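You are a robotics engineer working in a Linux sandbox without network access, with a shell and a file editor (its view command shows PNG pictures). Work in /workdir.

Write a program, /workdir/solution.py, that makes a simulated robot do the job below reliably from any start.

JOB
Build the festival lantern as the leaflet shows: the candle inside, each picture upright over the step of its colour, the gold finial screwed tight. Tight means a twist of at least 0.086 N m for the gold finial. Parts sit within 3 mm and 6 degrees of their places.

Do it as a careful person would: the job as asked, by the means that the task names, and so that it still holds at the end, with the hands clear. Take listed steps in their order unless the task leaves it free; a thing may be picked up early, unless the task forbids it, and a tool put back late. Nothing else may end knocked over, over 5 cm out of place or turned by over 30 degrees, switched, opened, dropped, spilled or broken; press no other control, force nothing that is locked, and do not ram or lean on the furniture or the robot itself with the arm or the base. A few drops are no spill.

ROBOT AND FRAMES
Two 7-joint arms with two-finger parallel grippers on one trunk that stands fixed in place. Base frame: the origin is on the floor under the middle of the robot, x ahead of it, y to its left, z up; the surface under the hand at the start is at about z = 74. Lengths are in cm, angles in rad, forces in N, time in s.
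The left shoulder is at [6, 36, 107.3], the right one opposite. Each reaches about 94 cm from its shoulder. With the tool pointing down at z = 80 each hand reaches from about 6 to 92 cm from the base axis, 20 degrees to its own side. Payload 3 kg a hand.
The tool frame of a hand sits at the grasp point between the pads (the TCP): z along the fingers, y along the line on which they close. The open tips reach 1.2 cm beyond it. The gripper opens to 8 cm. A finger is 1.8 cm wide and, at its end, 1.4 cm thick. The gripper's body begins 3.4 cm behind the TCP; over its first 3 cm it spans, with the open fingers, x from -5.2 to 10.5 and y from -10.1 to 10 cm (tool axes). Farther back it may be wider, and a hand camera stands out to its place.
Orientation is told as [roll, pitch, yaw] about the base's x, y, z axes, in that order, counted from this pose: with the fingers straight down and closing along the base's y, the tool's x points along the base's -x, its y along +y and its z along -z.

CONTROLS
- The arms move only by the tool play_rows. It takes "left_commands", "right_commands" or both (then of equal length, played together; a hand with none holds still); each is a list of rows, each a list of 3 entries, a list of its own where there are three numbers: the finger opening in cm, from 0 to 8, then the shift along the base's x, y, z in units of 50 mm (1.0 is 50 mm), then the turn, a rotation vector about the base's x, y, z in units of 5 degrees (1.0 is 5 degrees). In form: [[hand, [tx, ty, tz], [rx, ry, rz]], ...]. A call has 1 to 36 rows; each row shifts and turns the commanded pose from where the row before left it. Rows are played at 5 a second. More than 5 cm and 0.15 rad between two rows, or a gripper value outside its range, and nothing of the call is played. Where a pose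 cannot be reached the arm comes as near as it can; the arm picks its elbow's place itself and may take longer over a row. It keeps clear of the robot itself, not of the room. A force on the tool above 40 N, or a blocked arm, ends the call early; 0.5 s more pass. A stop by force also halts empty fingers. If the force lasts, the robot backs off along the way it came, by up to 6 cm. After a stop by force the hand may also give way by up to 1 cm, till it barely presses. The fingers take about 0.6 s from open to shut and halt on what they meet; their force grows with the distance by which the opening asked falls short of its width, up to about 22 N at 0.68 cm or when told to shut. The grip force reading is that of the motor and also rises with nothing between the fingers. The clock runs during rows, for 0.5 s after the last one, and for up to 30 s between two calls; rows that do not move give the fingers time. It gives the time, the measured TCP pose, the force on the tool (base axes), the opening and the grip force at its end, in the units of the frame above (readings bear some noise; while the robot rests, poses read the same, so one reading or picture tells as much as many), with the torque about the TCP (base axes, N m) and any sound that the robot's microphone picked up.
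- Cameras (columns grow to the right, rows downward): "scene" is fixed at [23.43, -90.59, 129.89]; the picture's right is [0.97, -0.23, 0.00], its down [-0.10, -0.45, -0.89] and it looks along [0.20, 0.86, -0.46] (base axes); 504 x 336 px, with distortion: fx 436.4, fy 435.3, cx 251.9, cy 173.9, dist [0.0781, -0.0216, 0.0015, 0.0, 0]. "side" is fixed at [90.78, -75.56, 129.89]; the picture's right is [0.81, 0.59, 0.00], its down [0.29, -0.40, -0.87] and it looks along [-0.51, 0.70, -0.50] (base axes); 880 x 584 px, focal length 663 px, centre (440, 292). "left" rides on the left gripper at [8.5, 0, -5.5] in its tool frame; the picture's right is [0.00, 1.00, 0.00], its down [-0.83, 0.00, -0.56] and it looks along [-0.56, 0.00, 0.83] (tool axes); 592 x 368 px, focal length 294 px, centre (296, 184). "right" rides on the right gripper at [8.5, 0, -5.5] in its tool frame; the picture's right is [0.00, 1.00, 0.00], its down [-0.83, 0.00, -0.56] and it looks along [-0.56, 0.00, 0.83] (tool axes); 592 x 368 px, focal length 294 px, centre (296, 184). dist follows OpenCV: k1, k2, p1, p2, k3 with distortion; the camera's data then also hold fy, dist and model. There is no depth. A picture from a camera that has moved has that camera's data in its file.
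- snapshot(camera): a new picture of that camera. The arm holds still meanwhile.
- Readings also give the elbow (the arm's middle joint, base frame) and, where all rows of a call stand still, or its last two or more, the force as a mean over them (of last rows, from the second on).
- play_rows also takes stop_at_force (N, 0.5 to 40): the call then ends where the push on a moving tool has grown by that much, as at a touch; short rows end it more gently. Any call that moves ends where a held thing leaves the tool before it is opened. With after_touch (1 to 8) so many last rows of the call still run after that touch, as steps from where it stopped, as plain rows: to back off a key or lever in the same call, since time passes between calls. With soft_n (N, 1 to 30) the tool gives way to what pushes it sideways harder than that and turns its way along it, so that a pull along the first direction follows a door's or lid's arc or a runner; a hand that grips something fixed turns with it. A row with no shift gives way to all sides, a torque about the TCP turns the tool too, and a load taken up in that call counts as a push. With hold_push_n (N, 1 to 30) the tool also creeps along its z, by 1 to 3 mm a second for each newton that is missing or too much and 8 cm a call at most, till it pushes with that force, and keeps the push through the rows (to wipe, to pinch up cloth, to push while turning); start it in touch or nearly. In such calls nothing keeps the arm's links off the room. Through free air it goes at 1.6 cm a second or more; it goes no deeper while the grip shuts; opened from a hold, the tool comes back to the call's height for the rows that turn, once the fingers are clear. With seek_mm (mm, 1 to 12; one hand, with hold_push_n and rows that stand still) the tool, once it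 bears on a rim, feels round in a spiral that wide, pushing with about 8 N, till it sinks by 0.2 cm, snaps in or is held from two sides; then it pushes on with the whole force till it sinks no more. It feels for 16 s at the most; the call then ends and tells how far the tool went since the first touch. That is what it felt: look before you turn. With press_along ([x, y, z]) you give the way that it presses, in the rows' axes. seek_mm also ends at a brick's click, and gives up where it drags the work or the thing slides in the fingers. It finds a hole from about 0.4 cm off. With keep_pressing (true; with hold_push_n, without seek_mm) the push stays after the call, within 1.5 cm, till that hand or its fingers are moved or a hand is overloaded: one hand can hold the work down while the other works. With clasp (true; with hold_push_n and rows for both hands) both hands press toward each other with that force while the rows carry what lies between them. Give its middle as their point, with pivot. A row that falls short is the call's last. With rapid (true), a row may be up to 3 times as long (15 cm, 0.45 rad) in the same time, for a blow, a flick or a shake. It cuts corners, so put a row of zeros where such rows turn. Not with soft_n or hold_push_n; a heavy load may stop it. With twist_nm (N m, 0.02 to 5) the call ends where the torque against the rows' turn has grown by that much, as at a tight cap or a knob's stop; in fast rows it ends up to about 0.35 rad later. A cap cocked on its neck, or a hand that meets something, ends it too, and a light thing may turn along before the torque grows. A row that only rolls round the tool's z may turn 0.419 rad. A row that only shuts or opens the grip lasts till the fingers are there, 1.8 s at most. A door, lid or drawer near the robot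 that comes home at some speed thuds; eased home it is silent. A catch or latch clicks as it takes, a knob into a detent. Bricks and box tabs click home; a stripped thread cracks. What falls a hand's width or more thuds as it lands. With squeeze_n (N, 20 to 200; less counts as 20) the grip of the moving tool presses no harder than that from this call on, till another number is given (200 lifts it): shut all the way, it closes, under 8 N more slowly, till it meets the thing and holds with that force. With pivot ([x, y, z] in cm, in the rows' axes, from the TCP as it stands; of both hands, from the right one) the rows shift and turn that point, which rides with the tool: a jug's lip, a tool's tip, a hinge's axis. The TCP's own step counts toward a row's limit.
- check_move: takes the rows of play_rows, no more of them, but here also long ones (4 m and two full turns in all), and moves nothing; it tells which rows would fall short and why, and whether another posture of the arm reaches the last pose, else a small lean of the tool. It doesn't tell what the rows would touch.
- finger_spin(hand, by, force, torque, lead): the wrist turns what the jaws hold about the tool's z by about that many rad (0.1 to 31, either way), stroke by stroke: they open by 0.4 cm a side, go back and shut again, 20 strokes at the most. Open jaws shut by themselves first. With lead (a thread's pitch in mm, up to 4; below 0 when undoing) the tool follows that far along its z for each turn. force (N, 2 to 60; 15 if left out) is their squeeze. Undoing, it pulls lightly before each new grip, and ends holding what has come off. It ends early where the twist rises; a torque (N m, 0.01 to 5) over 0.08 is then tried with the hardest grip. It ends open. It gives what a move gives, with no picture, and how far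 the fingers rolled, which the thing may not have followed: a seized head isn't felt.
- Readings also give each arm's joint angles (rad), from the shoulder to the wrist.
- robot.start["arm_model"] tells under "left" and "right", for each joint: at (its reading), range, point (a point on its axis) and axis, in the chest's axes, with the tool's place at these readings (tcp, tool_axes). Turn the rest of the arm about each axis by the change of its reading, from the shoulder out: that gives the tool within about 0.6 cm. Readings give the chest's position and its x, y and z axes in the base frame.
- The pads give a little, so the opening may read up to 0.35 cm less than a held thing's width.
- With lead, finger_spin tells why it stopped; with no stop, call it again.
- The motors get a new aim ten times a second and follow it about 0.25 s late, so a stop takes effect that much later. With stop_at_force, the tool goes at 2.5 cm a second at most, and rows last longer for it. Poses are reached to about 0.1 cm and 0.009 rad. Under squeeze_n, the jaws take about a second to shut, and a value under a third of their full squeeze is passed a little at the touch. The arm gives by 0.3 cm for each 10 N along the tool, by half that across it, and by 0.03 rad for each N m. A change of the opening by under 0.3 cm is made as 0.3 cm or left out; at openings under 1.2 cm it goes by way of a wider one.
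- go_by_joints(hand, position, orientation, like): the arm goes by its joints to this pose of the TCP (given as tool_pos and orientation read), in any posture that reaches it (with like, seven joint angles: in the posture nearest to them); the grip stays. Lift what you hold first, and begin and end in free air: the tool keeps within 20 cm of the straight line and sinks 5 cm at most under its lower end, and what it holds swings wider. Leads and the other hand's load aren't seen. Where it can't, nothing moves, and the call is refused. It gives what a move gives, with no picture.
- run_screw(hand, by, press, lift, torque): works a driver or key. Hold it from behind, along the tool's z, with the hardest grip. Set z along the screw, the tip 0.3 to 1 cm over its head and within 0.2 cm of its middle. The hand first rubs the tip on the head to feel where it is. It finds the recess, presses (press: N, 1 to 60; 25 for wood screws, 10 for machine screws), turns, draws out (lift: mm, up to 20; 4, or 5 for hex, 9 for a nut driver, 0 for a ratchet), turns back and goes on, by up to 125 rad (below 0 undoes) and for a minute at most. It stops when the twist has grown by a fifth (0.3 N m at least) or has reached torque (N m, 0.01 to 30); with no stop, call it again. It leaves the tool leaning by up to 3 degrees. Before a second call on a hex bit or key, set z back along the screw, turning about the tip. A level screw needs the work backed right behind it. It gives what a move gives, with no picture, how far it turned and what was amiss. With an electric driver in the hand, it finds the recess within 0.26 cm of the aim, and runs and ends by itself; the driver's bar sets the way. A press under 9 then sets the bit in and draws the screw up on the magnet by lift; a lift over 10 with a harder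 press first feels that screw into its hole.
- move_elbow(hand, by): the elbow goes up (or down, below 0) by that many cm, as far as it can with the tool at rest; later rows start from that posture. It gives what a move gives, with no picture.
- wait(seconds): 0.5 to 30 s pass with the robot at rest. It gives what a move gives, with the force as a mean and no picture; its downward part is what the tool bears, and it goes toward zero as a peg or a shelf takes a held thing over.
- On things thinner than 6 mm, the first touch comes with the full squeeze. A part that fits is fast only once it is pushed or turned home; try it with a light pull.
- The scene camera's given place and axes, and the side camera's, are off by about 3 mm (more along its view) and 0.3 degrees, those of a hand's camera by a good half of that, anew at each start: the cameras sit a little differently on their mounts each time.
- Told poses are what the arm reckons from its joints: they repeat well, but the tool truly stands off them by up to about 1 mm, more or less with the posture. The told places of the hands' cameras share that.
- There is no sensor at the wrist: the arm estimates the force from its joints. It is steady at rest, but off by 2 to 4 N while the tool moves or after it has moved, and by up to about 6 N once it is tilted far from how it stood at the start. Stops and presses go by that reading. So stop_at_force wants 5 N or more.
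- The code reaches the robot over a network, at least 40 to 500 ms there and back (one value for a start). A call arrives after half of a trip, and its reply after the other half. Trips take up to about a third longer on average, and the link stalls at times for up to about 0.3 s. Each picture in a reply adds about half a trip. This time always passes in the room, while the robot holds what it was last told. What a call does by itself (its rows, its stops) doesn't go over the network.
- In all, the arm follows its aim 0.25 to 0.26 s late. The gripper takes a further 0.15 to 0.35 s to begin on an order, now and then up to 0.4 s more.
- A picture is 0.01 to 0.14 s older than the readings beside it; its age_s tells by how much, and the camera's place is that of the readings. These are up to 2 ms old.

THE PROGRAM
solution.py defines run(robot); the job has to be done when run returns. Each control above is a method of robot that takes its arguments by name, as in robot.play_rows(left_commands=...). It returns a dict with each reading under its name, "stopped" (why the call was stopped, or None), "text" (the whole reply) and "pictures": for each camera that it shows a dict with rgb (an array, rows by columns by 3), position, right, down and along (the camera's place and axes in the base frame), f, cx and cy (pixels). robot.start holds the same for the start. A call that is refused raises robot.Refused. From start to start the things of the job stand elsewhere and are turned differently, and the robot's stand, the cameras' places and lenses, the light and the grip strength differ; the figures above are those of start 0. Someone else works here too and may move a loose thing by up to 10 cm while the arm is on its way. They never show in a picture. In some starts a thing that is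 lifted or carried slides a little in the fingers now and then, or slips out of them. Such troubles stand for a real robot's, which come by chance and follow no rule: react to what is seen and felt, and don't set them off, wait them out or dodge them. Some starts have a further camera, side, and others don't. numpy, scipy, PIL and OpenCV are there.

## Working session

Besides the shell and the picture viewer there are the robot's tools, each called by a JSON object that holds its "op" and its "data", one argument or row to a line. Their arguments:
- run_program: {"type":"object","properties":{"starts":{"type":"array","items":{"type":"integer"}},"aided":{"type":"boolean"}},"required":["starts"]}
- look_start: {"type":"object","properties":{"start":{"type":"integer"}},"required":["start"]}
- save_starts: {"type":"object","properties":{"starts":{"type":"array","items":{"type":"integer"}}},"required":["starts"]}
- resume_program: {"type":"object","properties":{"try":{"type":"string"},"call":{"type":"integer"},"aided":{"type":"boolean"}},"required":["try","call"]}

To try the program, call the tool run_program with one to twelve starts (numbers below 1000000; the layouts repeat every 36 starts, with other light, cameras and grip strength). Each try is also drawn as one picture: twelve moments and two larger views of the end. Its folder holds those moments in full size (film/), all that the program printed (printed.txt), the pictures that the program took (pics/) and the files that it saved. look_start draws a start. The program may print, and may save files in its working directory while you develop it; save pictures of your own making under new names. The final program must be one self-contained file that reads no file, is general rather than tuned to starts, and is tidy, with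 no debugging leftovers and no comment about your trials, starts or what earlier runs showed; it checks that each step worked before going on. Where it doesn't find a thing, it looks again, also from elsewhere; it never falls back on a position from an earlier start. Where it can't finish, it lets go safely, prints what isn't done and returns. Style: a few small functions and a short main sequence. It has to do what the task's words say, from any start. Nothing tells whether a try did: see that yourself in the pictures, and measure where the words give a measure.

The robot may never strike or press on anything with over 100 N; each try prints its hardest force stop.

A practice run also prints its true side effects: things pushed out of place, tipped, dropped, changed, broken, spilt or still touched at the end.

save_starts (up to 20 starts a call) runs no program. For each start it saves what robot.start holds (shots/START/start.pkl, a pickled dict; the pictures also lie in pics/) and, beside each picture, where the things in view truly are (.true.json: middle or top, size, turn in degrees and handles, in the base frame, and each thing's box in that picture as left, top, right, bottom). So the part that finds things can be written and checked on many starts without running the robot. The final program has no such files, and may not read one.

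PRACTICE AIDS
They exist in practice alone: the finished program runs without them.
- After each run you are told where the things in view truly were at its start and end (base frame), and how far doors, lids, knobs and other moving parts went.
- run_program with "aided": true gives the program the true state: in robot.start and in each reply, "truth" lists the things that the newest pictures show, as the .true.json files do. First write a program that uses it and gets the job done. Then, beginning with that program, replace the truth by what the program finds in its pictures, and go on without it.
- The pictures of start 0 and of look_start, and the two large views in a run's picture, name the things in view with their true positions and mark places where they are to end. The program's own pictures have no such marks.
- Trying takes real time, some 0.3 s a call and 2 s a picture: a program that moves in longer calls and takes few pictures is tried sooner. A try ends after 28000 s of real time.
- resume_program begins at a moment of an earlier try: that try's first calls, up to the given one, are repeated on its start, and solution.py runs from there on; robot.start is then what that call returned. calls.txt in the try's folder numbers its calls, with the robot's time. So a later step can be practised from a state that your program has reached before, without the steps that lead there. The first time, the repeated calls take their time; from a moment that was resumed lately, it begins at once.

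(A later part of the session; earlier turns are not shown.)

```bash
cd /workdir && cat src/2*.py
```

```text
# ---------------------------------------------------------------- seeing

DOWN = np.diag([-1.0, 1.0, -1.0, 1.0])  # the tool with its fingers straight down
MOUNT = np.array([[0, -0.8271, -0.5621, 8.5], [1, 0, 0, 0], [0, -0.5621, 0.8271, -5.5], [0, 0, 0, 1]])
COLOURS = {  # hue and its spread in degrees, range of saturation, least brightness
    'red': (3, 17, 0.37, 1, 0.08), 'orange': (28, 10, 0.45, 1, 0.2), 'gold': (45, 15, 0.42, 1, 0.12),
    'yellow': (56, 12, 0.4, 1, 0.2), 'blue': (217, 20, 0.3, 1, 0.1), 'purple': (272, 24, 0.25, 1, 0.12),
    'cream': (65, 42, 0.085, 0.4, 0.3), 'green': (152, 22, 0.25, 1, 0.1)}
CELL = 0.5  # of the grid on which parts are looked for
BOARD_TINT = np.array([0.62, 1, 0.82])


def colour_masks(image):
    hue, saturation, value = cv2.split(cv2.cvtColor(cv2.GaussianBlur(image, (0, 0), 0.7) / 255, cv2.COLOR_RGB2HSV))
    return {name: np.float32((abs(wrap(hue - mean, 360)) < spread) & (saturation > pale)
                             & (saturation <= rich) & (value > dark))
            for name, (mean, spread, pale, rich, dark) in COLOURS.items()}


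def without_cast(image):
    """Balances the colours on the green board, where enough of it shows."""
    board = image[colour_masks(image)['green'] > 0] + 1
    if len(board) < 3000:
        return image
    return image * np.float32(np.clip(BOARD_TINT / np.median(board / board[:, 1:2], axis=0), 0.88, 1.12))


def finger_solids(gap):
    tip = box('finger', (-0.95, 0.95), (gap / 2 - 0.05, gap / 2 + 1.6), (-0.7, 1.05))[0][1]
    root = box('finger', (-1.25, 1.25), (gap / 2 + 0.6, gap / 2 + 2.9), (-3.4, -2.2))[0][1]
    return around([('finger', tip), ('finger', np.vstack([tip[tip[:, 2] < 0], root]))], 2)


class View:
    """A picture from a hand, with the camera's pose and a mask for each colour."""

    def __init__(self, picture, gap, correction):
        axes = np.column_stack([picture[key] for key in ('right', 'down', 'along')])
        self.told = pose(picture['position'], Rotation.from_matrix(axes).as_rotvec())
        self.camera = self.told @ correction
        self.tool = self.told @ inv(MOUNT)
        self.focal = picture['f']
        self.centre = np.array([picture['cx'], picture['cy']]) - 0.5
        self.image = np.asarray(picture['rgb'], np.float32)
        self.masks = colour_masks(without_cast(self.image))
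        self.clear = np.zeros(self.image.shape[:2], np.float32)
        self.clear[3:-3, 3:-3] = 1
        self.blank(self.clear, [put(self.tool, corners) for _, corners in finger_solids(gap)])

    def blank(self, mask, solids, margin=1):
        for corners in solids:
            outline = cv2.convexHull(np.int32(self.project(corners).round()))
            cv2.fillConvexPoly(mask, outline, 0)
            cv2.polylines(mask, [outline], True, 0, margin)

    def without(self, parts):
        """Gives the view with the colours of these parts rubbed out."""
        view = copy(self)
        view.masks = {hue: mask.copy() for hue, mask in self.masks.items()}
        for part in parts:
            for hue in set(part.shape.colours) & set(COLOURS):
                solids = [put(part.pose, corners) for colour, corners in part.shape.solids if colour == hue]
                for mask in {'gold': ('gold', 'yellow'), 'yellow': ('gold', 'yellow')}.get(hue, [hue]):
                    view.blank(view.masks[mask], solids, 5)
        return view

    def patches_of(self, part, others):
        """Gives the view with a panel's picture painted over in its colour, and blind where other parts show."""
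        view = copy(self)
        view.masks = {hue: self.masks[hue].copy() for hue in set(part.shape.hues) & set(COLOURS)}
        for mask in view.masks.values() if part.thin else ():
            for outline in cv2.findContours(np.uint8(mask), cv2.RETR_EXTERNAL, cv2.CHAIN_APPROX_SIMPLE)[0]:
                cv2.fillConvexPoly(mask, cv2.convexHull(outline), 1)
        free = self.clear.copy()
        self.blank(free, [put(other.pose, corners) for other in others for _, corners in other.shape.solids])
        view.clear = self.clear * np.max([free, *view.masks.values()], axis=0)
        return view

    def project(self, points):
        return self.pixels_of(put(inv(self.camera), points))

    def pixels_of(self, local):
        return local[..., :2] / np.maximum(local[..., 2:], 0.5) * self.focal + self.centre

    def far_points(self, pixels):
        return put(self.camera, np.insert((pixels - self.centre) / self.focal, 2, 1, axis=-1) * 100)


def sample(image, pixels):
    return cv2.remap(image, np.float32(pixels), None, cv2.INTER_LINEAR, borderMode=cv2.BORDER_REPLICATE)


def visible_edges(view, part, scene, creases):
    """Gives a part's edge points that show in a view, their pixels and their outward normals."""
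    shape, eye = part.shape, view.camera[:3, 3]
    index = shape.edges_facing(put(inv(part.pose), eye), creases)
    points = put(part.pose, shape.points[index])
    pixels = view.project(points)
    along = view.project(points + 0.01 * shape.tangents[index] @ part.pose[:3, :3].T) - pixels
    normals = along[:, ::-1] * (1, -1) / (norm(along, axis=1, keepdims=True) + 1e-12)
    outward = pixels - view.project(put(part.pose, shape.centres[index]))
    normals *= np.sign((normals * outward).sum(1, keepdims=True))
    shows = sample(view.clear, pixels[None])[0] > 0.99
    if part.racked and tilt_of(part.pose) < 0.3:
        shows &= points[:, 2] > RACK
    for thing in {part, *scene}:
        shows[shows] = ~thing.hides(eye, points[shows])
        if not creases:
            beside = view.far_points(pixels[shows] + 2.5 * normals[shows])
            shows[shows] = ~thing.hides(eye, beside, shape.hues[index[shows]])
    if not creases:
        shows &= np.isin(shape.hues[index], list(COLOURS))
    return index[shows], pixels[shows], normals[shows]


def nearest_edges(view, part, scene, stage):
    """Looks across each edge for where the part's colour ends, or else for a step in the picture.

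    Gives the edge points, their normals, and the places found along these (NaN for none),
    both scaled so that a miss of 1 is the stage's whole reach.
    """
    by_colour, width, reach = stage
    reach = max(reach, min(30, width * view.focal / norm(part.middle() - view.camera[:3, 3])))
    index, pixels, normals = visible_edges(view, part, scene, not by_colour)
    if not len(index):
        return np.zeros((0, 3)), normals, np.zeros(0)
    steps = np.arange(-reach - 1.5, reach + 1.6, 0.5)
    lines = pixels[:, None] + steps[:, None] * normals[:, None]
    if by_colour:
        hues = part.shape.hues[index]
        profile = sum(sample(view.masks[hue], lines) * (hues == hue)[:, None] for hue in set(hues))
        slope, least = profile[:, :-3] - profile[:, 3:], 0.5
    else:
        along = normals[:, None, ::-1] * (1, -1)
        profile = sum(sample(view.image, lines + k * along) for k in (-1.2, 0, 1.2)) / 3
        slope, least = norm(profile[:, 3:] - profile[:, :-3], axis=2), 8
    before, at, after = slope[:, :-2], slope[:, 1:-1], slope[:, 2:]
    peaks = (at >= before) & (at > after) & (at > least) & (at > 0.25 * at.max(1, keepdims=True))
    peaks &= sample(view.clear, lines)[:, 2:-3] > 0.99
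    offsets = steps[1:-4] + 0.75 + 0.25 * (before - after) / np.minimum(before - 2 * at + after, -1e-6)
    offsets = np.where(peaks, offsets, np.inf)
    best = offsets[np.arange(len(index)), abs(offsets).argmin(1)]
    places = np.where(np.isfinite(best), best + (pixels * normals).sum(1), np.nan)
    return part.shape.points[index], normals / reach, places / reach


def misses(views, edges, frame, swell=0):
    """Gives how far each edge point is off if its part stands at frame and shows swell pixels too wide."""
    return np.concatenate([(view.project(put(frame, points)) * normals).sum(1) + swell * norm(normals, axis=1) - places
                           for view, (points, normals, places) in zip(views, edges)])


def settle(errors_of, change):
    """Finds the change, in units of its spread, that best removes the errors, outliers aside."""
    def residuals(change):
        errors = 4 * errors_of(change)
        errors = errors[np.isfinite(errors)]
        return np.r_[np.sign(errors) * np.sqrt(np.log1p(errors ** 2) * min(1, 100 / (len(errors) + 1))), change]

    return least_squares(residuals, change, method='lm', ftol=1e-4).x


OUTLINE = ((True, 0.9, 8), (True, 0.5, 5), (True, 0.25, 3.5))  # by colour, reach in cm, least reach in pixels
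CREASES = ((False, 0.9, 8), (False, 0.4, 5))
DETAIL = ((False, 0, 4), (False, 0, 2.5), (False, 0, 1.5))


def fit(part, views, scene, spread, stages=OUTLINE + DETAIL, expected=None, pivot=None):
    """Moves a part onto its edges in the views.

    spread tells how far it may be from its expected pose, along its axes and turned about the pivot.
    """
    expected = part.pose if expected is None else expected
    about = expected @ (pose(part.shape.middle) if pivot is None else pivot)
    local, change = inv(about) @ expected, np.zeros(7)

    def placed(change):
        return about @ pose(*(change[:6] * spread).reshape(2, 3)) @ local

    for stage in stages:
        edges = [nearest_edges(view, part, scene, stage) for view in views]
        change = settle(lambda change: misses(views, edges, placed(change), 0.3 * change[6]), change)
        part.pose = placed(change)


def outline_match(part, views, scene, stage=(True, 0.16, 3)):
    """Gives the share of the part's outline that shows where it should, and how long that outline is."""
    edges = [nearest_edges(view, part, scene, stage) for view in views]
    errors = misses(views, edges, part.pose)
    return (abs(errors) < 0.75).sum() / (len(errors) + 5), len(errors)


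def find_correction(view, gap):
    """Works out from the outer edges of the dark finger pads how the camera truly sits on its hand."""
    grey = np.log(cv2.GaussianBlur(view.image.mean(2), (0, 0), 0.7) + 5)
    edge = np.vstack([np.linspace((0.84, 0.935, -0.39), (0.84, 0.935, 0.73), 12),
                      np.linspace((0.63, 0.825, -0.56), (-0.69, 0.825, -0.56), 12)]) + (0, gap / 2, 0)
    points = put(inv(MOUNT), np.vstack([edge, edge * (1, -1, 1)]))
    outward, best = np.sign(points[:, :1]) * (1.2, 0), np.zeros(3)
    for step in (0.045, 0.006):
        shifts = best + step * np.mgrid[-15:16, -15:16, -15:16].reshape(3, -1).T
        pixels = view.pixels_of(points - shifts[:, None])
        best = shifts[(sample(grey, pixels + outward) - sample(grey, pixels - outward)).sum(1).argmax()]
    return pose(best)


def probes(part, count=40):
    """Gives points just inside a part and points beside it, their hues, and +1 or -1 for which."""
    random, shape = np.random.default_rng(0), part.shape
    index = random.choice(np.flatnonzero(np.isin(shape.hues, list(COLOURS))), count)
    inside = shape.points[index] + np.clip(0.5 * (shape.centres - shape.points)[index], -0.4, 0.4)
    angles, axes = np.arange(count) * 2 * np.pi / count, [0, 2 if part.thin else 1]
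    ways = np.c_[np.cos(angles), np.sin(angles)]
    ways /= abs(ways).max(1, keepdims=True)
    beside, half = inside.copy(), (shape.high - shape.middle)[axes]
    beside[:, axes] = shape.middle[axes] + ways * (half + 0.9)
    if part.thin:
        inside[:, axes] = shape.middle[axes] + ways * (half - np.resize((0.5, 1.5), (count, 1)))
    return np.vstack([inside, beside]), np.tile(shape.hues[index], 2), np.repeat([1, -1], count)


def colours_at(views, points, hues):
    """Gives for each point how many views show it at all, and how many show it in each of the hues."""
    counts = 0
    for view in views:
        pixels = view.project(points).reshape(len(points), -1, 2)
        counts = counts + np.array([sample(mask * view.clear, pixels) for mask in (1, *map(view.masks.get, hues))])
    return counts.reshape(-1, *points.shape[:-1])


def colour_match(part, views):
    """Tells how well the part's colours show at its pose, and not beside it."""
    points, hues, signs = probes(part)
    hues, index = np.unique(hues, return_inverse=True)
    counts = colours_at(views, put(part.pose, points), hues)
    return np.choose(index, counts[1:]) @ signs / (1 + len(points) / 4 + counts[0].sum() / 2)


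def likely_poses(part, views, stances, low, high, count):
    """Gives the few distinct poses, shifted from a stance by between low and high, at which the part's colours show best."""
    points, hues, signs = probes(part)
    hues, index = np.unique(hues, return_inverse=True)
    cells = np.int32([put(stance, points) / CELL + 0.5 for stance in stances] + np.array(1000)) - 1000
    first, size = cells.min((0, 1)), np.int32(np.subtract(high, low) / CELL) + 1
    grid = np.moveaxis(np.indices(size + cells.max((0, 1)) - first), 0, -1)
    counts = colours_at(views, (grid + first) * CELL + low, hues)
    stride = 2 if len(stances) > 100 else 1
    shares = sliding_window_view(counts[1:] / (counts[0] + 0.5), size, (1, 2, 3))[..., ::stride, ::stride, ::stride]
    ranked = []
    for stance, probed in zip(stances, cells - first):
        scores = np.tensordot(np.float32(signs), shares[(index, *probed.T)], 1)
        scores -= np.maximum(np.arange(scores.shape[2]) * stride * CELL + TABLE - BOARD, 0)
        for k in np.argpartition(-scores.ravel(), 30)[:30]:
            ranked.append((scores.flat[k], low + np.multiply(np.unravel_index(k, scores.shape), stride * CELL), stance))
    poses = []
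    for _, shift, stance in sorted(ranked, key=lambda entry: -entry[0])[:1000]:
        frame = pose(shift) @ stance
        if len(poses) < count and all(norm((frame - other)[:3]) > 1.2 for other in poses):
            poses.append(frame)
    return poses


def stances_of(part, upset):
    """Gives the ways in which a part stands on the board, or if it is upset, stands, leans or lies on the table."""
    count = 1 if part.turns == ROUND else 24 // part.turns
    stances = [spin(k * np.pi / 12) for k in range(count)]
    if upset:
        yaws = np.arange(0, 6.2, np.pi / (6 if part.turns == ROUND else 12))
        skews = np.arange(6 if part.thin else 1) * np.pi / 6
        stances += [spin(yaw) @ roll(tilt) @ pitch(skew) for yaw, tilt, skew in product(yaws, part.tilts, skews)]
    return [part.resting(stance, TABLE if upset else BOARD) for stance in stances]


def spread_of(slack, upset):
    """Gives how far a loose part may be off a guess that is good to about slack."""
    return np.array([slack, slack, 0.7, 0.2, 0.2, 0.2] if upset else [slack, slack, 0.07, 0.004, 0.004, 0.2])


def search(part, views, scene, near=None, hints=()):
    """Finds a part near a point, or anywhere on the table, and gives how well it matches (0 to 2)."""
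    low, high = ((16, -52), (88, 54)) if near is None else (near[:2] - 11, near[:2] + 11)
    others = [other for other in scene if other is not part]
    rest = [view.without(others) for view in views]
    patches = [view.patches_of(part, others) for view in rest]
    results, known = [], [] if part.pose is None else [part.pose]
    upward = sum(frame[:3, 2] for frame in known) + np.array([0, 0, 0.3])
    for upset in (False, True):
        guesses = likely_poses(part, patches, stances_of(part, upset), (*low, 0), (*high, 4 * upset), 3 + 5 * upset)
        for part.pose in [*known, *hints, *guesses]:
            fit(part, rest, scene, spread_of(1, upset), OUTLINE + OUTLINE[-1:])
            doubt = 0.05 * upset + 0.08 * np.clip(part.corners()[:, 2].min() - BOARD, 0, 3)
            results.append((outline_match(part, rest, scene)[0] + colour_match(part, patches) - doubt, part.pose, upset))
        score, part.pose, upset = max(results, key=lambda result: result[0])
        if score > 1.25 and near is None and part.turns != ROUND:
            break
    part.pose = max((part.pose @ end for end in part.ends), key=lambda frame: frame[:3, 2] @ upward)
    fit(part, views, scene, spread_of(0.2, upset), DETAIL)
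    return score


def find_top(panel, views, scene):
    """Turns a panel's frame round if its cut corners, which mark its foot, show at the other end."""
    bulges, before = [], panel.pose
    for panel.pose in (before @ end for end in panel.ends):
        edges = [nearest_edges(view, panel, scene, (True, 0.3, 3)) for view in views]
        errors, heights = misses(views, edges, panel.pose), np.concatenate([edge[0][:, 2] for edge in edges])
        at_cuts = errors[(abs(heights - 0.2) < 0.15) & np.isfinite(errors)]
        bulges.append(abs(np.nanmedian(errors) - np.median(at_cuts)) if len(at_cuts) > 8 else 0.14)
    panel.pose = before @ panel.ends[int(bulges[0] > bulges[1] + 0.06)]


def find_board(board, views):
    """Lays the board over the green that the views show, and gives the share of its outline that matches."""
    grid = np.dstack(np.meshgrid(np.arange(10, 100, 0.5), np.arange(-60, 65, 0.5), BOARD))
    green = sum(sample((view.masks['green'] - 0.4) * view.clear, view.project(grid)) for view in views)
    cover = cv2.blur(green.clip(-0.4, 0.4), tuple(np.int32(4 * board.shape.high[:2])))
    board.pose = pose(grid.reshape(-1, 3)[cover.argmax()])
    for stages in (OUTLINE[:1] * 3, OUTLINE):
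        fit(board, views, [], spread_of(1, False), stages)
    return outline_match(board, views, [], (True, 0.4, 4))[0]
```

```bash
cd /workdir && cat src/3*.py
```

```text
# ---------------------------------------------------------------- moving

class Arm:
    """One arm with its gripper and camera."""

    def __init__(self, robot, side):
        self.robot, self.side, self.readings = robot, side, robot.start
        self.sign = 1 if side == 'left' else -1
        self.model = robot.start['arm_model'][side]
        self.chest = pose(robot.start['chest position'], turn_of(np.transpose(robot.start['chest axes'])))
        self.shoulder = put(self.chest, self.model['point'][1])
        self.opening = 8.0
        self.correction = np.eye(4)  # from the camera's told pose to its true one
        self.load = self.source = None  # the part in the fingers, and where it was taken
        self.grasp = self.hold = None  # the tool's pose in its frame as meant, and its pose in the tool's as seen
        self.pinch = 0  # the gap of the fingers on it

    def read(self, name):
        return np.array(self.readings[f'{self.side}_{name}'])

    def tool(self):
        turn = Rotation.from_euler('xyz', self.read('orientation')).as_rotvec()
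        return pose(self.read('tool_pos'), turn) @ DOWN

    def coordinates(self, tool):
        """Gives position, lean and yaw, the yaw unwound as the wrist can take it."""
        lean, yaw = lean_and_yaw(tool @ DOWN)
        easy = self.easy_yaw(tool[:3, 3])
        return np.r_[tool[:3, 3], lean, easy + wrap(yaw - easy)]

    def easy_yaw(self, point):
        x, y, _ = point - self.shoulder
        return np.arctan2(y, x) - self.sign * np.pi / 4

    def tool_at(self, angles):
        frame, model = self.chest, self.model
        for point, axis, angle in zip(np.array(model['point']), np.array(model['axis']), angles - model['at']):
            turned = pose(turn=axis * angle)
            frame = frame @ pose(point - put(turned, point)) @ turned
        return frame @ pose(model['tcp'], turn_of(np.transpose(model['tool_axes'])))

    def posture(self, tool):
        """Gives the joint angles that reach a pose with the elbow straight up."""
        def errors(angles):
            miss = inv(tool) @ self.tool_at(angles)
            return np.r_[miss[:3, 3], 30 * turn_of(miss), 3 * angles[2]]

        x, y, _ = tool[:3, 3] - self.shoulder
        first, limits = -self.sign * np.arctan2(y, x), np.transpose(self.model['range'])
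        guess = np.clip((first, 0, 0, 2, 0, 1.1, first + self.sign * self.coordinates(tool)[6]), *limits)
        return least_squares(errors, guess, bounds=limits, ftol=1e-4).x

    def waypoints(self, path, step, turn_step=0.12):
        frames = [path[0]]
        for a, b in zip(map(self.coordinates, path), map(self.coordinates, path[1:])):
            turn = norm(b[3:6] - a[3:6]) + abs(b[6] - a[6])
            count = int(np.ceil(max(norm(b[:3] - a[:3]) / step, turn / turn_step, 1e-6)))
            frames += [pose(c[:3], c[3:6]) @ spin(c[6]) @ DOWN for c in np.linspace(a, b, count + 1)[1:]]
        return frames

    def rows(self, path, *steps):
        frames = self.waypoints(path, *steps)
        return [[self.opening, list((b - a)[:3, 3] / 5), list(np.degrees(turn_of(b @ inv(a))) / 5)]
                for a, b in zip(frames, frames[1:])]

    def strain(self, tool):
        """Rates how awkward a pose is for the arm; above about 15 it is hardly in reach."""
        stretch = norm(self.wrist(tool) - self.shoulder)
        twist = self.coordinates(tool)[6] - self.easy_yaw(tool[:3, 3])
        excess = ((stretch - 62) / 2.2, (28 - stretch) / 3, (22 - stretch) * 2, (twist / 1.5) ** 2,
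                  tilt_of(tool @ DOWN) / 0.4, (-self.sign * (tool[1, 3] + 3) - 4) / 8)
        return (np.maximum(excess, 0) ** 2).sum()

    def wrist(self, tool):
        """Gives the middle of the wrist, which stands off the tool's axis toward the shoulder."""
        flange = put(tool, (0, 0, -20.7))
        aside = np.cross(np.cross(tool[:3, 2], self.shoulder - flange), tool[:3, 2])
        return flange + 8.8 * aside / norm(aside)

    def note(self, readings):
        """Keeps new readings, and makes sure that what was held is still there."""
        self.readings = readings
        if self.load and self.read('finger_gap') < 0.4 * self.pinch:
            part, self.load = self.load, None
            part.pose = self.tool() @ self.hold
            raise Setback(f'the {part.name} left the fingers')

    def play(self, rows, **options):
        """Plays the rows and tells whether they ran to their end."""
        for k in range(0, len(rows), 36):
            self.note(self.robot.play_rows(**{f'{self.side}_commands': rows[k:k + 36]}, **options))
            if self.readings['stopped']:
                return False
        return True

    def move(self, *path, step=4.0, start=None, **options):
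        return self.play(self.rows([self.tool() if start is None else start, *path], step), **options)

    def can_follow(self, *path):
        rows = self.rows([self.tool(), *path], 30, 0.7)
        return 'short' not in self.robot.check_move(**{f'{self.side}_commands': rows})['text']

    def straighten(self):
        """Brings the elbow back up, with the tool in its place, if it has drifted out to the side."""
        tool = self.tool()
        across = np.cross(self.wrist(tool) - self.shoulder, (0, 0, 1))
        if abs((self.read('elbow') - self.shoulder) @ across) > 5 * norm(across):
            with suppress(self.robot.Refused):
                self.note(self.robot.go_by_joints(
                    hand=self.side, position=self.read('tool_pos').tolist(),
                    orientation=self.read('orientation').tolist(), like=self.posture(tool).tolist()))

    def grip(self, opening):
        self.opening = opening
        self.play([[opening, [0, 0, 0], [0, 0, 0]]] * 2)

    def press(self):
        self.play([[self.opening, [0, 0, 0], [0, 0, 0]]] * 8, hold_push_n=10, press_along=[0, 0, -1])

    def drag(self, *path):
        """Goes down till the fingertips press on something, and slides it along a level path."""
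        self.move(up(-5) @ self.tool(), step=0.2, stop_at_force=6)
        self.press()
        self.play(self.rows(path, 0.4, 0.05), hold_push_n=10, press_along=[0, 0, -1])
        self.move(up(4) @ self.tool(), step=1)

    def screw(self, twist):
        """Turns what stands between the fingers clockwise, stroke by stroke; gives why it stopped, if it did."""
        self.readings = self.robot.finger_spin(hand=self.side, by=25, force=15, torque=twist, lead=1)
        return self.readings['stopped']

    def look(self):
        picture = self.robot.snapshot(camera=self.side)['pictures'][self.side]
        return View(picture, float(self.read('finger_gap')), self.correction)

    def calibrate(self):
        self.correction = find_correction(self.look(), float(self.read('finger_gap')))


def camera_at(point, yaw, slant):
    """Gives the tool pose that puts the camera at point, its view slant off the vertical."""
    tool = spin(yaw) @ pitch(np.arcsin(-MOUNT[0, 2]) - slant) @ DOWN
    return pose(point - tool[:3, :3] @ MOUNT[:3, 3]) @ tool


def hand_boxes(opening):
    """Gives boxes (lowest and highest corner) that hold the hand, in the tool's frame."""
    half = opening / 2
    return np.array([[(-1, half, -1), (1, half + 1.45, 1.2)], [(-1, -half - 1.45, -1), (1, -half, 1.2)],
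                     [(-1.2, half, -3.4), (1.2, half + 2.7, -1)], [(-1.2, -half - 2.7, -3.4), (1.2, -half, -1)],
                     [(-3.1, -10.2, -12), (3.1, 10.2, -3.4)], [(-5.2, -1.8, -12), (10.5, 1.8, -3.5)],
                     [(-7, -7, -32), (7, 7, -12)]])


class Room:
    """What a hand has to keep clear of: points on the edges of things, and balls (x, y, z, radius) for the rest."""
    WALL = np.array([(0, 1052, 15, 1000)])  # on the board's left, as near as it may be
    LEAFLET = np.array([(22.5 + 0.73 * z, y, z, 2) for y in range(-8, 52, 3) for z in range(0, 26, 3)])

    def __init__(self, board, things, arms):
        self.board = board
        self.points = np.vstack([put(thing.pose, thing.shape.wire) for thing in (board, *things)])
        bounds = np.vstack([self.WALL, self.LEAFLET])
        feet = [(*arm.shoulder[:2], z, 7.5) for arm in arms for z in np.linspace(TABLE, arm.shoulder[2], 9)]
        self.balls = np.vstack([np.c_[put(board.pose, bounds[:, :3]), bounds[:, 3]], feet])

    def floor(self, points):
        """Gives the height of the board or the table under each point."""
        over = abs(put(inv(self.board.pose), points)) < self.board.shape.high
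        return np.where(over[..., 0] & over[..., 1], BOARD, TABLE)

    def tipped(self, hinge, width, length):
        """Gives how the frame at a lying panel's rim comes to stand once a finger presses on the panel near it."""
        if tilt_of(hinge) > 0.45:
            return hinge
        corners = put(hinge, list(product((-width / 2, width / 2), (0, length), [0])))
        corners[:, 2] = self.floor(corners)
        under = put(inv(hinge), self.points)
        under = under[(abs(under - (0, length / 2, -2.5)) < (width / 2, length / 2, 3)).all(1)]
        faces = ConvexHull(np.vstack([under, put(inv(hinge), corners), (0, length / 2, -20)])).equations
        faces, finger = faces[faces[:, 2] > 0.7], np.array([0, length - 7.3, 0])
        x, y, _, depth = max(faces / faces[:, 2:3], key=lambda face: face[:3] @ finger + face[3])
        return hinge @ pose(finger - (0, 0, y * finger[1] + depth), (-y, x, 0)) @ pose(-finger)

    def headroom(self, arm, tool, boxes):
        """Gives the least distance from the wrist and from boxes that ride on the tool to the things and the floor."""
        corners, wrist = put(tool, np.where(CUBE[:, None], boxes[:, 1], boxes[:, 0])), arm.wrist(tool)
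        near = self.points[((self.points > corners.min((0, 1)) - 2) & (self.points < corners.max((0, 1)) + 8)).all(1)]
        return min(distances(put(inv(tool), near), boxes).min(initial=9), (corners[..., 2] - self.floor(corners)).min(),
                   norm(near - wrist, axis=1).min(initial=wrist[2] - BOARD) - 7.5)

    def effort(self, arm, tools, opening):
        """Rates how awkward and how cramped these poses are; infinite if one of them won't do."""
        strain, boxes, gap = max(map(arm.strain, tools)), hand_boxes(opening), np.inf
        for tool in tools:
            if strain > 25 or gap < 0.2:
                break
            to_balls = distances(put(inv(tool), self.balls[:, :3]), boxes) - self.balls[:, 3]
            gap = min(gap, self.headroom(arm, tool, boxes), to_balls.min())
        return np.inf if strain > 25 or gap < 0.2 else strain + 4 * max(1.2 - gap, 0)


CUBE = np.array(list(product((False, True), repeat=3)))


def distances(points, boxes):
    """Gives the distance from each point to the nearest of the boxes."""
    outside = np.maximum(np.maximum(boxes[:, :1] - points, points - boxes[:, 1:]), 0)
    return np.sqrt(np.einsum('bpk,bpk->bp', outside, outside).min(0))
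```

```bash
cd /workdir && sed -n 1,400p src/4*.py
```

```text
# ---------------------------------------------------------------- the job

TRIES = 12
TWIST = 0.15  # N m, safely over the 0.086 that count as tight
HOVER = 0.6  # how far above its first contact a part is lined up
FIRM = np.array([0.2, 0.2, 0.08, 0.003, 0.003, 0.03])  # spread of a part that stands in the lantern
LEANING = np.array([0.08, 0.08, 0.03, 0.01, 0.01, 0.04])  # spread of a post about its foot
GRIPPED = np.array([0.15, 0.08, 0.3, 0.008, 0.012, 0.008])  # spread of a part in the fingers
PITCHES = (0, -0.13, 0.13, -0.26, 0.26, -0.42, 0.42)  # of the hand against the part's axis
BITE = 1.75  # how far a finger reaches past the rim of a panel that it levers up
LOOKOUTS = (((-17, 19, 0, 0.1), (-9, 19, 0, 0.5)),  # x and y from the plinth, yaw and slant of the left camera
            ((-10, 32, -QUARTER, 0.45), (10, 20, -QUARTER, 0.45)),
            ((-16, 12, 0, 0.4), (3, 30, -1.2, 0.35)))


def backed(tool, distance):
    return tool @ up(-distance)


def at_height(tool, height):
    return up(max(height - tool[2, 3], 0)) @ tool


def apart(a, b):
    """Gives the distance and the angle between two poses."""
    return norm((a - b)[:3, 3]), norm(turn_of(inv(a) @ b))


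def between(path, step):
    """Gives poses along a path of level poses, at most step apart."""
    poses = path[:1]
    for a, b in zip(path, path[1:]):
        shift, turn = (b - a)[:3, 3], turn_of(inv(a) @ b)
        count = 1 + int(max(norm(shift), 6 * norm(turn)) / step)
        poses += [pose(shift * k) @ a @ pose(turn=turn * k) for k in np.arange(1, count + 1) / count]
    return poses


def variants(part):
    return [spin(2 * np.pi * k / part.turns) for k in range(part.turns)]


def clear_of_palm(part, grasp):
    return backed(grasp, max(-2.8 - put(inv(grasp), part.shape.corners)[:, 2].min(), 0))


def grasp_of(part, angle, aside=0):
    """Gives the tool's pose in the part's frame, pitched by angle."""
    height = part.grip + (2.7 if part.thin else 0.7) * abs(np.sin(angle))
    return clear_of_palm(part, pose((aside, 0, height)) @ pitch(angle) @ DOWN)


def ways_to(part, places):
    """Gives the grasps that bring a standing part to one of the places, each with its goals and a cost."""
    goals = [place @ turn for place in places for turn in variants(part)]
    return [(grasp_of(part, angle, aside), goals, 15 * abs(angle) + 3 * abs(aside))
            for aside in ((0, -2.3, 2.3) if part.thin else (0,)) for angle in PITCHES]


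def upset_cost(stance):
    """Rates how far a panel in a slot is from upright; on its side it is turned best with its top away from the robot."""
    return 20 * tilt_of(stance) - 10 * stance[0, 2]


def ways_to_rack(panel, slots):
    """Gives grasps all round a panel's rim, with the goals at which it stands in a slot, at best upright."""
    ways, inner = [], panel.shape.high - panel.shape.middle - 1.3
    stances = [turn @ panel.resting(pitch(k * QUARTER), 0) for k in range(4) for turn in variants(panel)]
    for x, z, angle in product(*[(-1, -0.5, 0, 0.5, 1)] * 2, np.arange(16) * np.pi / 8):
        grasp = clear_of_palm(panel, pose(panel.shape.middle + inner * (x, 0, z)) @ pitch(angle) @ DOWN)
        rim = (abs(grasp[:3, 3] - panel.shape.middle) - inner)[::2].max()
        if max(abs(x), abs(z)) == 1 and -0.1 < rim < 0.6:
            ways += [(grasp, [slot @ stance for slot in slots], upset_cost(stance))
                     for stance in stances if tilt_of(stance @ grasp @ DOWN) < 0.8]
    return ways


def least_height(lean):
    """Gives how high over the floor the TCP of a leaning hand has to be."""
    return 1.2 * np.cos(lean) + abs(np.sin(lean)) + 0.45


def ways_upright(part, spots):
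    """Gives the grasps for a lying part, each with the goals at which it stands or falls upright and a cost."""
    ways, floor = [], part.corners()[:, 2].min()
    for end, waist, lean, side in product(part.ends, part.waists, (0.8, 0.6, 0.4, 0.2, 0), (0, np.pi)):
        angle = tilt_of(part.pose @ end) - lean
        rise = max(floor + least_height(lean) - put(part.pose @ end, (0, 0, waist))[2], 0)
        grasp = pose((-rise, 0, waist)) @ pitch(-angle) @ spin(side) @ DOWN
        tilt = 0 if part.name == 'post' else max(angle - (0.8 if side else 0.43), 0)
        stance = part.resting(pitch(tilt), 0)
        stance = up(max(least_height(angle - tilt) - (stance @ grasp)[2, 3], 0)) @ stance @ inv(end)
        goals = [spot @ spin(k * np.pi / 6) @ stance for spot in spots for k in range(12)]
        if tilt < 0.75:
            ways.append((end @ grasp, goals, 25 * tilt + 3 * tilt_of(end)))
    return ways


def ways_aside(part, spots):
    """Gives grasps from above, turned any way, that carry a lying part as it lies to one of the spots."""
    ways, floor = [], part.corners()[:, 2].min()
    heading = np.arctan2(part.pose[1, 2], part.pose[0, 2])
    stance = part.resting(pose(turn=turn_of(part.pose)), 0)
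    goals = [spot @ spin(k * np.pi / 3) @ stance for spot in spots for k in range(6)]
    heights = (1.3, 3.7, 6.2, 8.7, 11.1) if part.name == 'post' else (0.4 * part.shape.high[2],)
    for height, yaw, angle in product(heights, np.arange(16) * np.pi / 8, (0, 0.35, -0.35, 0.7, -0.7)):
        point = at_height(pose(put(part.pose, (0, 0, height))), floor + least_height(angle))
        grasp = inv(part.pose) @ point @ spin(heading + yaw) @ pitch(angle) @ DOWN
        if part.span(grasp) < 6:
            ways.append((grasp, goals, 35 + 3 * part.span(grasp)))
    return ways


def face_of(panel):
    """Gives the frame in the middle of a lying panel with z up and y toward its top."""
    return spin(np.pi * (panel.pose[2, 1] > 0)) @ pose(panel.shape.middle) @ roll(QUARTER)


def hinge_of(panel, rim):
    """Gives the frame under a lying panel's rim (0 is its foot) with y across the panel, and the size along x and y."""
    width, length = np.roll((panel.shape.high - panel.shape.low)[::2], rim)
    return face_of(panel) @ spin(rim * QUARTER) @ pose((0, -length / 2, -THICKNESS / 2)), width, length


def levering(panel, place, room, rim, side):
    """Gives the openings and tool poses that take up a lying panel.

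    One finger presses near the rim and so tips the panel; the other gets behind the raised rim.
    The jaws then close step by step while the hand swings the panel up about the low one.
    """
    hinge, width, length = hinge_of(panel, rim)
    hinge = room.tipped(place @ hinge, width, length)
    slope = np.arctan2(hinge[2, 1], hinge[2, 2])
    first = max(0.26, slope - 0.15)
    gaps = [*np.arange((THICKNESS + BITE * np.cos(first)) / np.sin(first), THICKNESS, -0.33), THICKNESS]
    path = []
    for gap in gaps:
        angle = np.arctan2(BITE, gap) + np.arcsin(THICKNESS / np.hypot(BITE, gap))
        rise = angle - first - (0.3 + slope - first) * min((angle - first) / 0.75, 1)
        edge = hinge @ roll(rise) @ pose((0, length, 0))
        path.append((gap, edge @ roll(-angle) @ pose((0, -gap / 2, 1.2 - BITE)) @ spin(side) @ DOWN))
    return path if 0.15 < slope < 1.2 and abs(hinge[2, 0]) < 0.25 else []


def brinks(board, panel):
    """Gives the poses in which a panel juts over the board's edge far enough to be tipped, each with that rim."""
    half = board.shape.high
    edges = ([(half[0], y, QUARTER) for y in range(-30, 31, 2)] + [(-half[0], y, -QUARTER) for y in range(-30, 31, 2)]
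             + [(x, -half[1], 0) for x in (-2, 0, 2)])
    for (x, y, yaw), rim in product(edges, range(4)):
        hinge, _, length = hinge_of(panel, rim)
        if rim % 2 or yaw >= 0:  # little of the table is left on the robot's side
            yield board.pose @ pose((x, y, 0)) @ spin(yaw) @ pose((0, -0.37 * length, 0)) @ inv(hinge), rim


def tidy_pose(part):
    """Stands a part that is nearly upright straight, and turns a leaning round one so that a grasp is level."""
    lean, yaw = lean_and_yaw(part.pose)
    if norm(lean) < (0.08 if part.turns == ROUND else 0.025):
        lean = np.zeros(3)
    if part.turns == ROUND and lean.any():
        yaw += wrap(np.arctan2(-lean[0], lean[1]) - yaw, 2 * np.pi / part.turns)
    part.pose = pose(part.middle(), lean) @ spin(yaw) @ pose(-part.shape.middle)


class Job:
    def __init__(self, robot):
        self.robot = robot
        self.arms = [Arm(robot, 'left'), Arm(robot, 'right')]
        self.board, self.plinth, self.parts = make_kit()
        self.lookouts = cycle(LOOKOUTS)
        self.tried = Counter()  # how often each part was gone for by each arm in each way
        self.tight = False

    def scene(self):
        return [part for part in (self.plinth, *self.parts) if part.pose is not None]

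    def built(self):
        return [self.plinth, *(part for part in self.parts if part.seated)]

    def due(self):
        """Gives the parts that the leaflet's next step still needs; those that have failed again and again go last."""
        loose = [part for part in self.parts if not part.seated]
        return sorted((part for part in loose if part.step == loose[0].step), key=lambda part: self.tried[part] // 2)

    def lantern(self):
        return Part('lantern', joined(*self.built()), pose=self.plinth.pose)

    # ------------------------------------------------------------ getting about

    def room(self, *skip):
        return Room(self.board, [part for part in self.scene() if part not in skip], self.arms)

    def park(self, but=None):
        """Takes the arms out of the way."""
        for arm in self.arms:
            spot = pose((48, 42 * arm.sign - 4, 117)) @ DOWN
            if arm is not but and apart(arm.tool(), spot)[0] > 2:
                self.cross(arm, spot)

    def travel(self, arm, goal):
        self.park(but=arm)
        self.cross(arm, goal)

    def reach(self, arm, goal):
        self.travel(arm, goal)
        if apart(arm.tool(), goal)[0] > 1:
            raise Setback(f'the {arm.side} arm falls short of its aim')

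    def route(self, arm, goal):
        """Gives the ends of the lowest safe way across to above the goal."""
        start, boxes = arm.tool(), hand_boxes(8)
        if self.board.pose is None:
            return start, goal
        if arm.load:
            held = put(arm.hold, arm.load.shape.corners)
            boxes = np.vstack([boxes, [[held.min(0), held.max(0)]]])
        room = self.room(arm.load)
        for height in [*np.arange(goal[2, 3], 116, 1.5), 116]:
            leg = at_height(start, height), at_height(goal, height)
            if all(room.headroom(arm, tool, boxes) > 1.8 for tool in arm.waypoints(leg, 2, 0.2)):
                break
        return leg

    def cross(self, arm, goal):
        """Goes up, across, and down to the goal."""
        leg, step = self.route(arm, goal), 3 if arm.load else 4
        arrived = arm.move(*leg, step=step)
        arm.straighten()
        if not arrived or (apart(arm.tool(), goal)[0] > 0.4 and not arm.move(goal, step=step)):
            raise Setback(f'the {arm.side} arm was stopped on its way')

    # ------------------------------------------------------------ finding things

    def survey(self):
        """Looks over the table, each time from other spots, and finds the lantern and the loose parts."""
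        views = []
        centre = (55, 0) if self.plinth.pose is None else self.plinth.pose[:2, 3]
        for arm, (x, y, yaw, slant) in product(self.arms, next(self.lookouts)):
            spot = np.clip(centre[0] + x, 34, 72), np.clip(centre[1] + y * arm.sign, -44, 36), 118
            arm.opening = 8
            self.travel(arm, camera_at(spot, yaw * arm.sign, slant))
            views.append(arm.look())
        self.find_lantern(views)
        for part in self.due():
            part.seated = self.sits(part, views)
        self.find_loose([part for part in self.parts if not part.seated], views)
        fitted = self.built()[1:]
        for part in fitted:
            share, length = outline_match(part, views, self.scene(), (True, 0.4, 4))
            part.seated = share > 0.3 or length < 30
        self.find_loose([part for part in fitted if not part.seated], views)
        self.pair_posts()

    def find_lantern(self, views):
        if self.board.pose is None and find_board(self.board, views) < 0.3:
            self.board.pose = None
            raise Setback('the board is not to be seen')
        lantern, before = self.lantern(), self.plinth.pose
        score = search(lantern, views, [])
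        unmoved = before is not None and max(apart(before, lantern.pose)) < 1
        if score < (0.4 if unmoved else 0.7):
            raise Setback('the lantern is not to be seen')
        for part in self.built():
            part.pose = lantern.pose @ part.seat

    def find_loose(self, parts, views):
        for part in sorted(parts, key=lambda part: -part.shape.high[:2].min()):
            before = part.pose
            if search(part, views, self.scene(), hints=self.free_slots(part) if part.thin else ()) < 0.9:
                part.pose = before

    def pair_posts(self):
        """Gives each free corner the standing post that is as far to the left among the others."""
        posts = [part for part in self.scene() if part.name == 'post' and part.home is None]
        places = sorted((post.pose for post in posts), key=lambda place: place[1, 3])
        for post, place in zip(sorted(posts, key=lambda post: self.seat_of(post)[1, 3]), places):
            post.pose = place

    def free_spots(self, part):
        """Gives a few bare spots on the board, well away from tall things and not far from the part."""
        spots = put(self.board.pose, np.mgrid[-10:13:2, -30:31:2, :1].reshape(3, -1).T)
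        points = self.room(part).points
        points = points[points[:, 2] > BOARD + 0.3]
        room = (norm(spots[:, None, :2] - points[:, :2], axis=2) - 0.7 * (points[:, 2] - BOARD)).min(1)
        order = 0.08 * norm(spots - part.middle(), axis=1) - room.clip(None, 6 + part.shape.high[0])
        chosen = []
        for spot in spots[np.argsort(order)]:
            if len(chosen) < 4 and all(norm(spot - other) > 7 for other in chosen):
                chosen.append(spot)
        return [pose(spot) for spot in chosen]

    def free_slots(self, panel):
        points = np.vstack([put(part.pose, part.shape.wire) for part in self.scene() if part is not panel])
        slots = [self.board.pose @ slot for slot in SLOTS]
        return [slot for slot in slots if not (abs(put(inv(slot), points)[:, :2]) < (4.6, 1)).all(1).any()]

    def look_from_two_sides(self, arm, hover):
        room, views = self.room(), []
        asides = {y: up(2) @ hover @ pose((0, y * arm.sign, 0)) for y in (-7, 7, -4, 4)}
        best = min(asides, key=lambda y: room.effort(arm, [asides[y]], 8) - abs(y))
        for tool in (asides[best], hover):
            self.travel(arm, tool)
            views.append(arm.look())
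        return views

    def look_for(self, arm, part, hover):
        """Measures a loose part from beside and from where the hand hovers, and gives the views."""
        before, views = part.pose, self.look_from_two_sides(arm, hover)
        if search(part, views, self.scene(), part.middle()) < 0.9:
            part.pose = None
            raise Setback(f'the {part.name} is not where it was')
        tidy_pose(part)
        part.pose = min((part.pose @ turn for turn in variants(part)), key=lambda frame: apart(frame, before)[1])
        return views

    def locate(self, arm, part, hover):
        """Measures a loose part and tells whether it is as was thought."""
        before = part.pose
        self.look_for(arm, part, hover)
        distance, angle = apart(part.pose, before)
        return distance < 0.8 and angle < (0.1 if part.lies() else 0.3)

    def inspect(self, part):
        """Looks closely at a part that has been astray, to learn how it lies and which end of a panel is its top."""
        room, options, face = self.room(), [], part.pose[:3, 1] * part.thin
        for arm, yaw, slant, distance in product(self.arms, np.arange(12) * np.pi / 6, (0.1, 0.4, 0.7), (21, 27)):
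            along = (camera_at(np.zeros(3), yaw, slant) @ MOUNT)[:3, 2]
            tool = camera_at(part.middle() - distance * along, yaw, slant)
            options.append((room.effort(arm, [tool], 8) + distance / 3 - 15 * abs(along @ face), arm, tool))
        _, arm, tool = min(options, key=lambda option: option[0])
        arm.opening = 8
        views = self.look_for(arm, part, tool)
        if part.thin:
            fit(self.board, views, self.scene(), (0.3, 0.3, 0.02, 0.001, 0.001, 0.004), OUTLINE[-1:] + DETAIL)
            find_top(part, views, self.scene())

    def measure_lantern(self, views, part):
        """Makes sure that the lantern is still there, and updates its pose and that of what the part rests on."""
        lantern, built = self.lantern(), self.built()
        rest = [other for other in self.scene() if other not in built]
        fit(lantern, views, rest, FIRM)
        share, length = outline_match(lantern, views, rest)
        if share < min(length / 200, 0.5):
            raise Setback('the lantern is not where it was')
        if part.covers and any(arm.load for arm in self.arms):
            return
        change = lantern.pose @ inv(self.plinth.pose)
        for other in built:
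            other.pose = change @ other.pose
        for other in part.rests_on:
            spread = LEANING if other.name == 'post' else FIRM
            if outline_match(other, views, self.scene())[1] > 15:
                fit(other, views, self.scene(), spread, OUTLINE[-2:] + DETAIL, lantern.pose @ other.seat, np.eye(4))
                if outline_match(other, views, self.scene())[0] < 0.35:
                    raise Setback(f'a {other.name} is out of its place')

    def seat_of(self, part):
        """Gives where the part belongs, going by the tops of what it rests on."""
        seat = self.plinth.pose @ part.seat
        if not part.rests_on:
            return seat
        tops = [pyramid('', (1, other.shape.high[2]))[0][1] for other in part.rests_on]
        meant = np.vstack([put(self.plinth.pose @ other.seat, top) for other, top in zip(part.rests_on, tops)])
        found = np.vstack([put(other.pose, top) for other, top in zip(part.rests_on, tops)])
        a, b = meant - meant.mean(0), found - found.mean(0)
        angle = np.arctan2(np.cross(a, b)[:, 2].sum(), (a * b)[:, :2].sum())
        return pose(found.mean(0)) @ spin(angle) @ pose(-meant.mean(0)) @ seat

    def sits(self, part, views):
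        """Tells whether the views show the part in its seat, or somewhere on its thread, and if so updates its pose."""
        before, play = part.pose, part.thread / 2
        part.pose = seat = up(play) @ self.seat_of(part)
        fit(part, views, self.scene(), (0.15, 0.15, 0.15 + play, 0.02, 0.02, 0.05))
        x, y, z = part.middle() - put(seat, part.shape.middle)
        share, length = outline_match(part, views, self.scene())
        if length < 20:  # blue on blue
            share = outline_match(part, views, self.scene(), (False, 0, 1))[0] - 0.1
        if norm((x, y, max(abs(z) - play, 0))) < 0.45 and apart(seat, part.pose)[1] < 0.09 and share > 0.5:
            return True
        part.pose = before
        return False

    def confirm(self, arm, part, hover):
        """Makes sure from two sides that the part is in its seat."""
        views = self.look_from_two_sides(arm, hover)
        self.measure_lantern(views, part)
        if not self.sits(part, views):
            part.seated = False
            raise Setback(f'the {part.name} does not sit in its place')

    # ------------------------------------------------------------ taking things

    def plan(self, part, ways):
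        """Chooses an arm, a grasp and one of its goals, if any will do, and turns the part's frame to suit the grasp."""
        room, options = self.room(part), []

        def effort(arm, place, grasp, rise):
```

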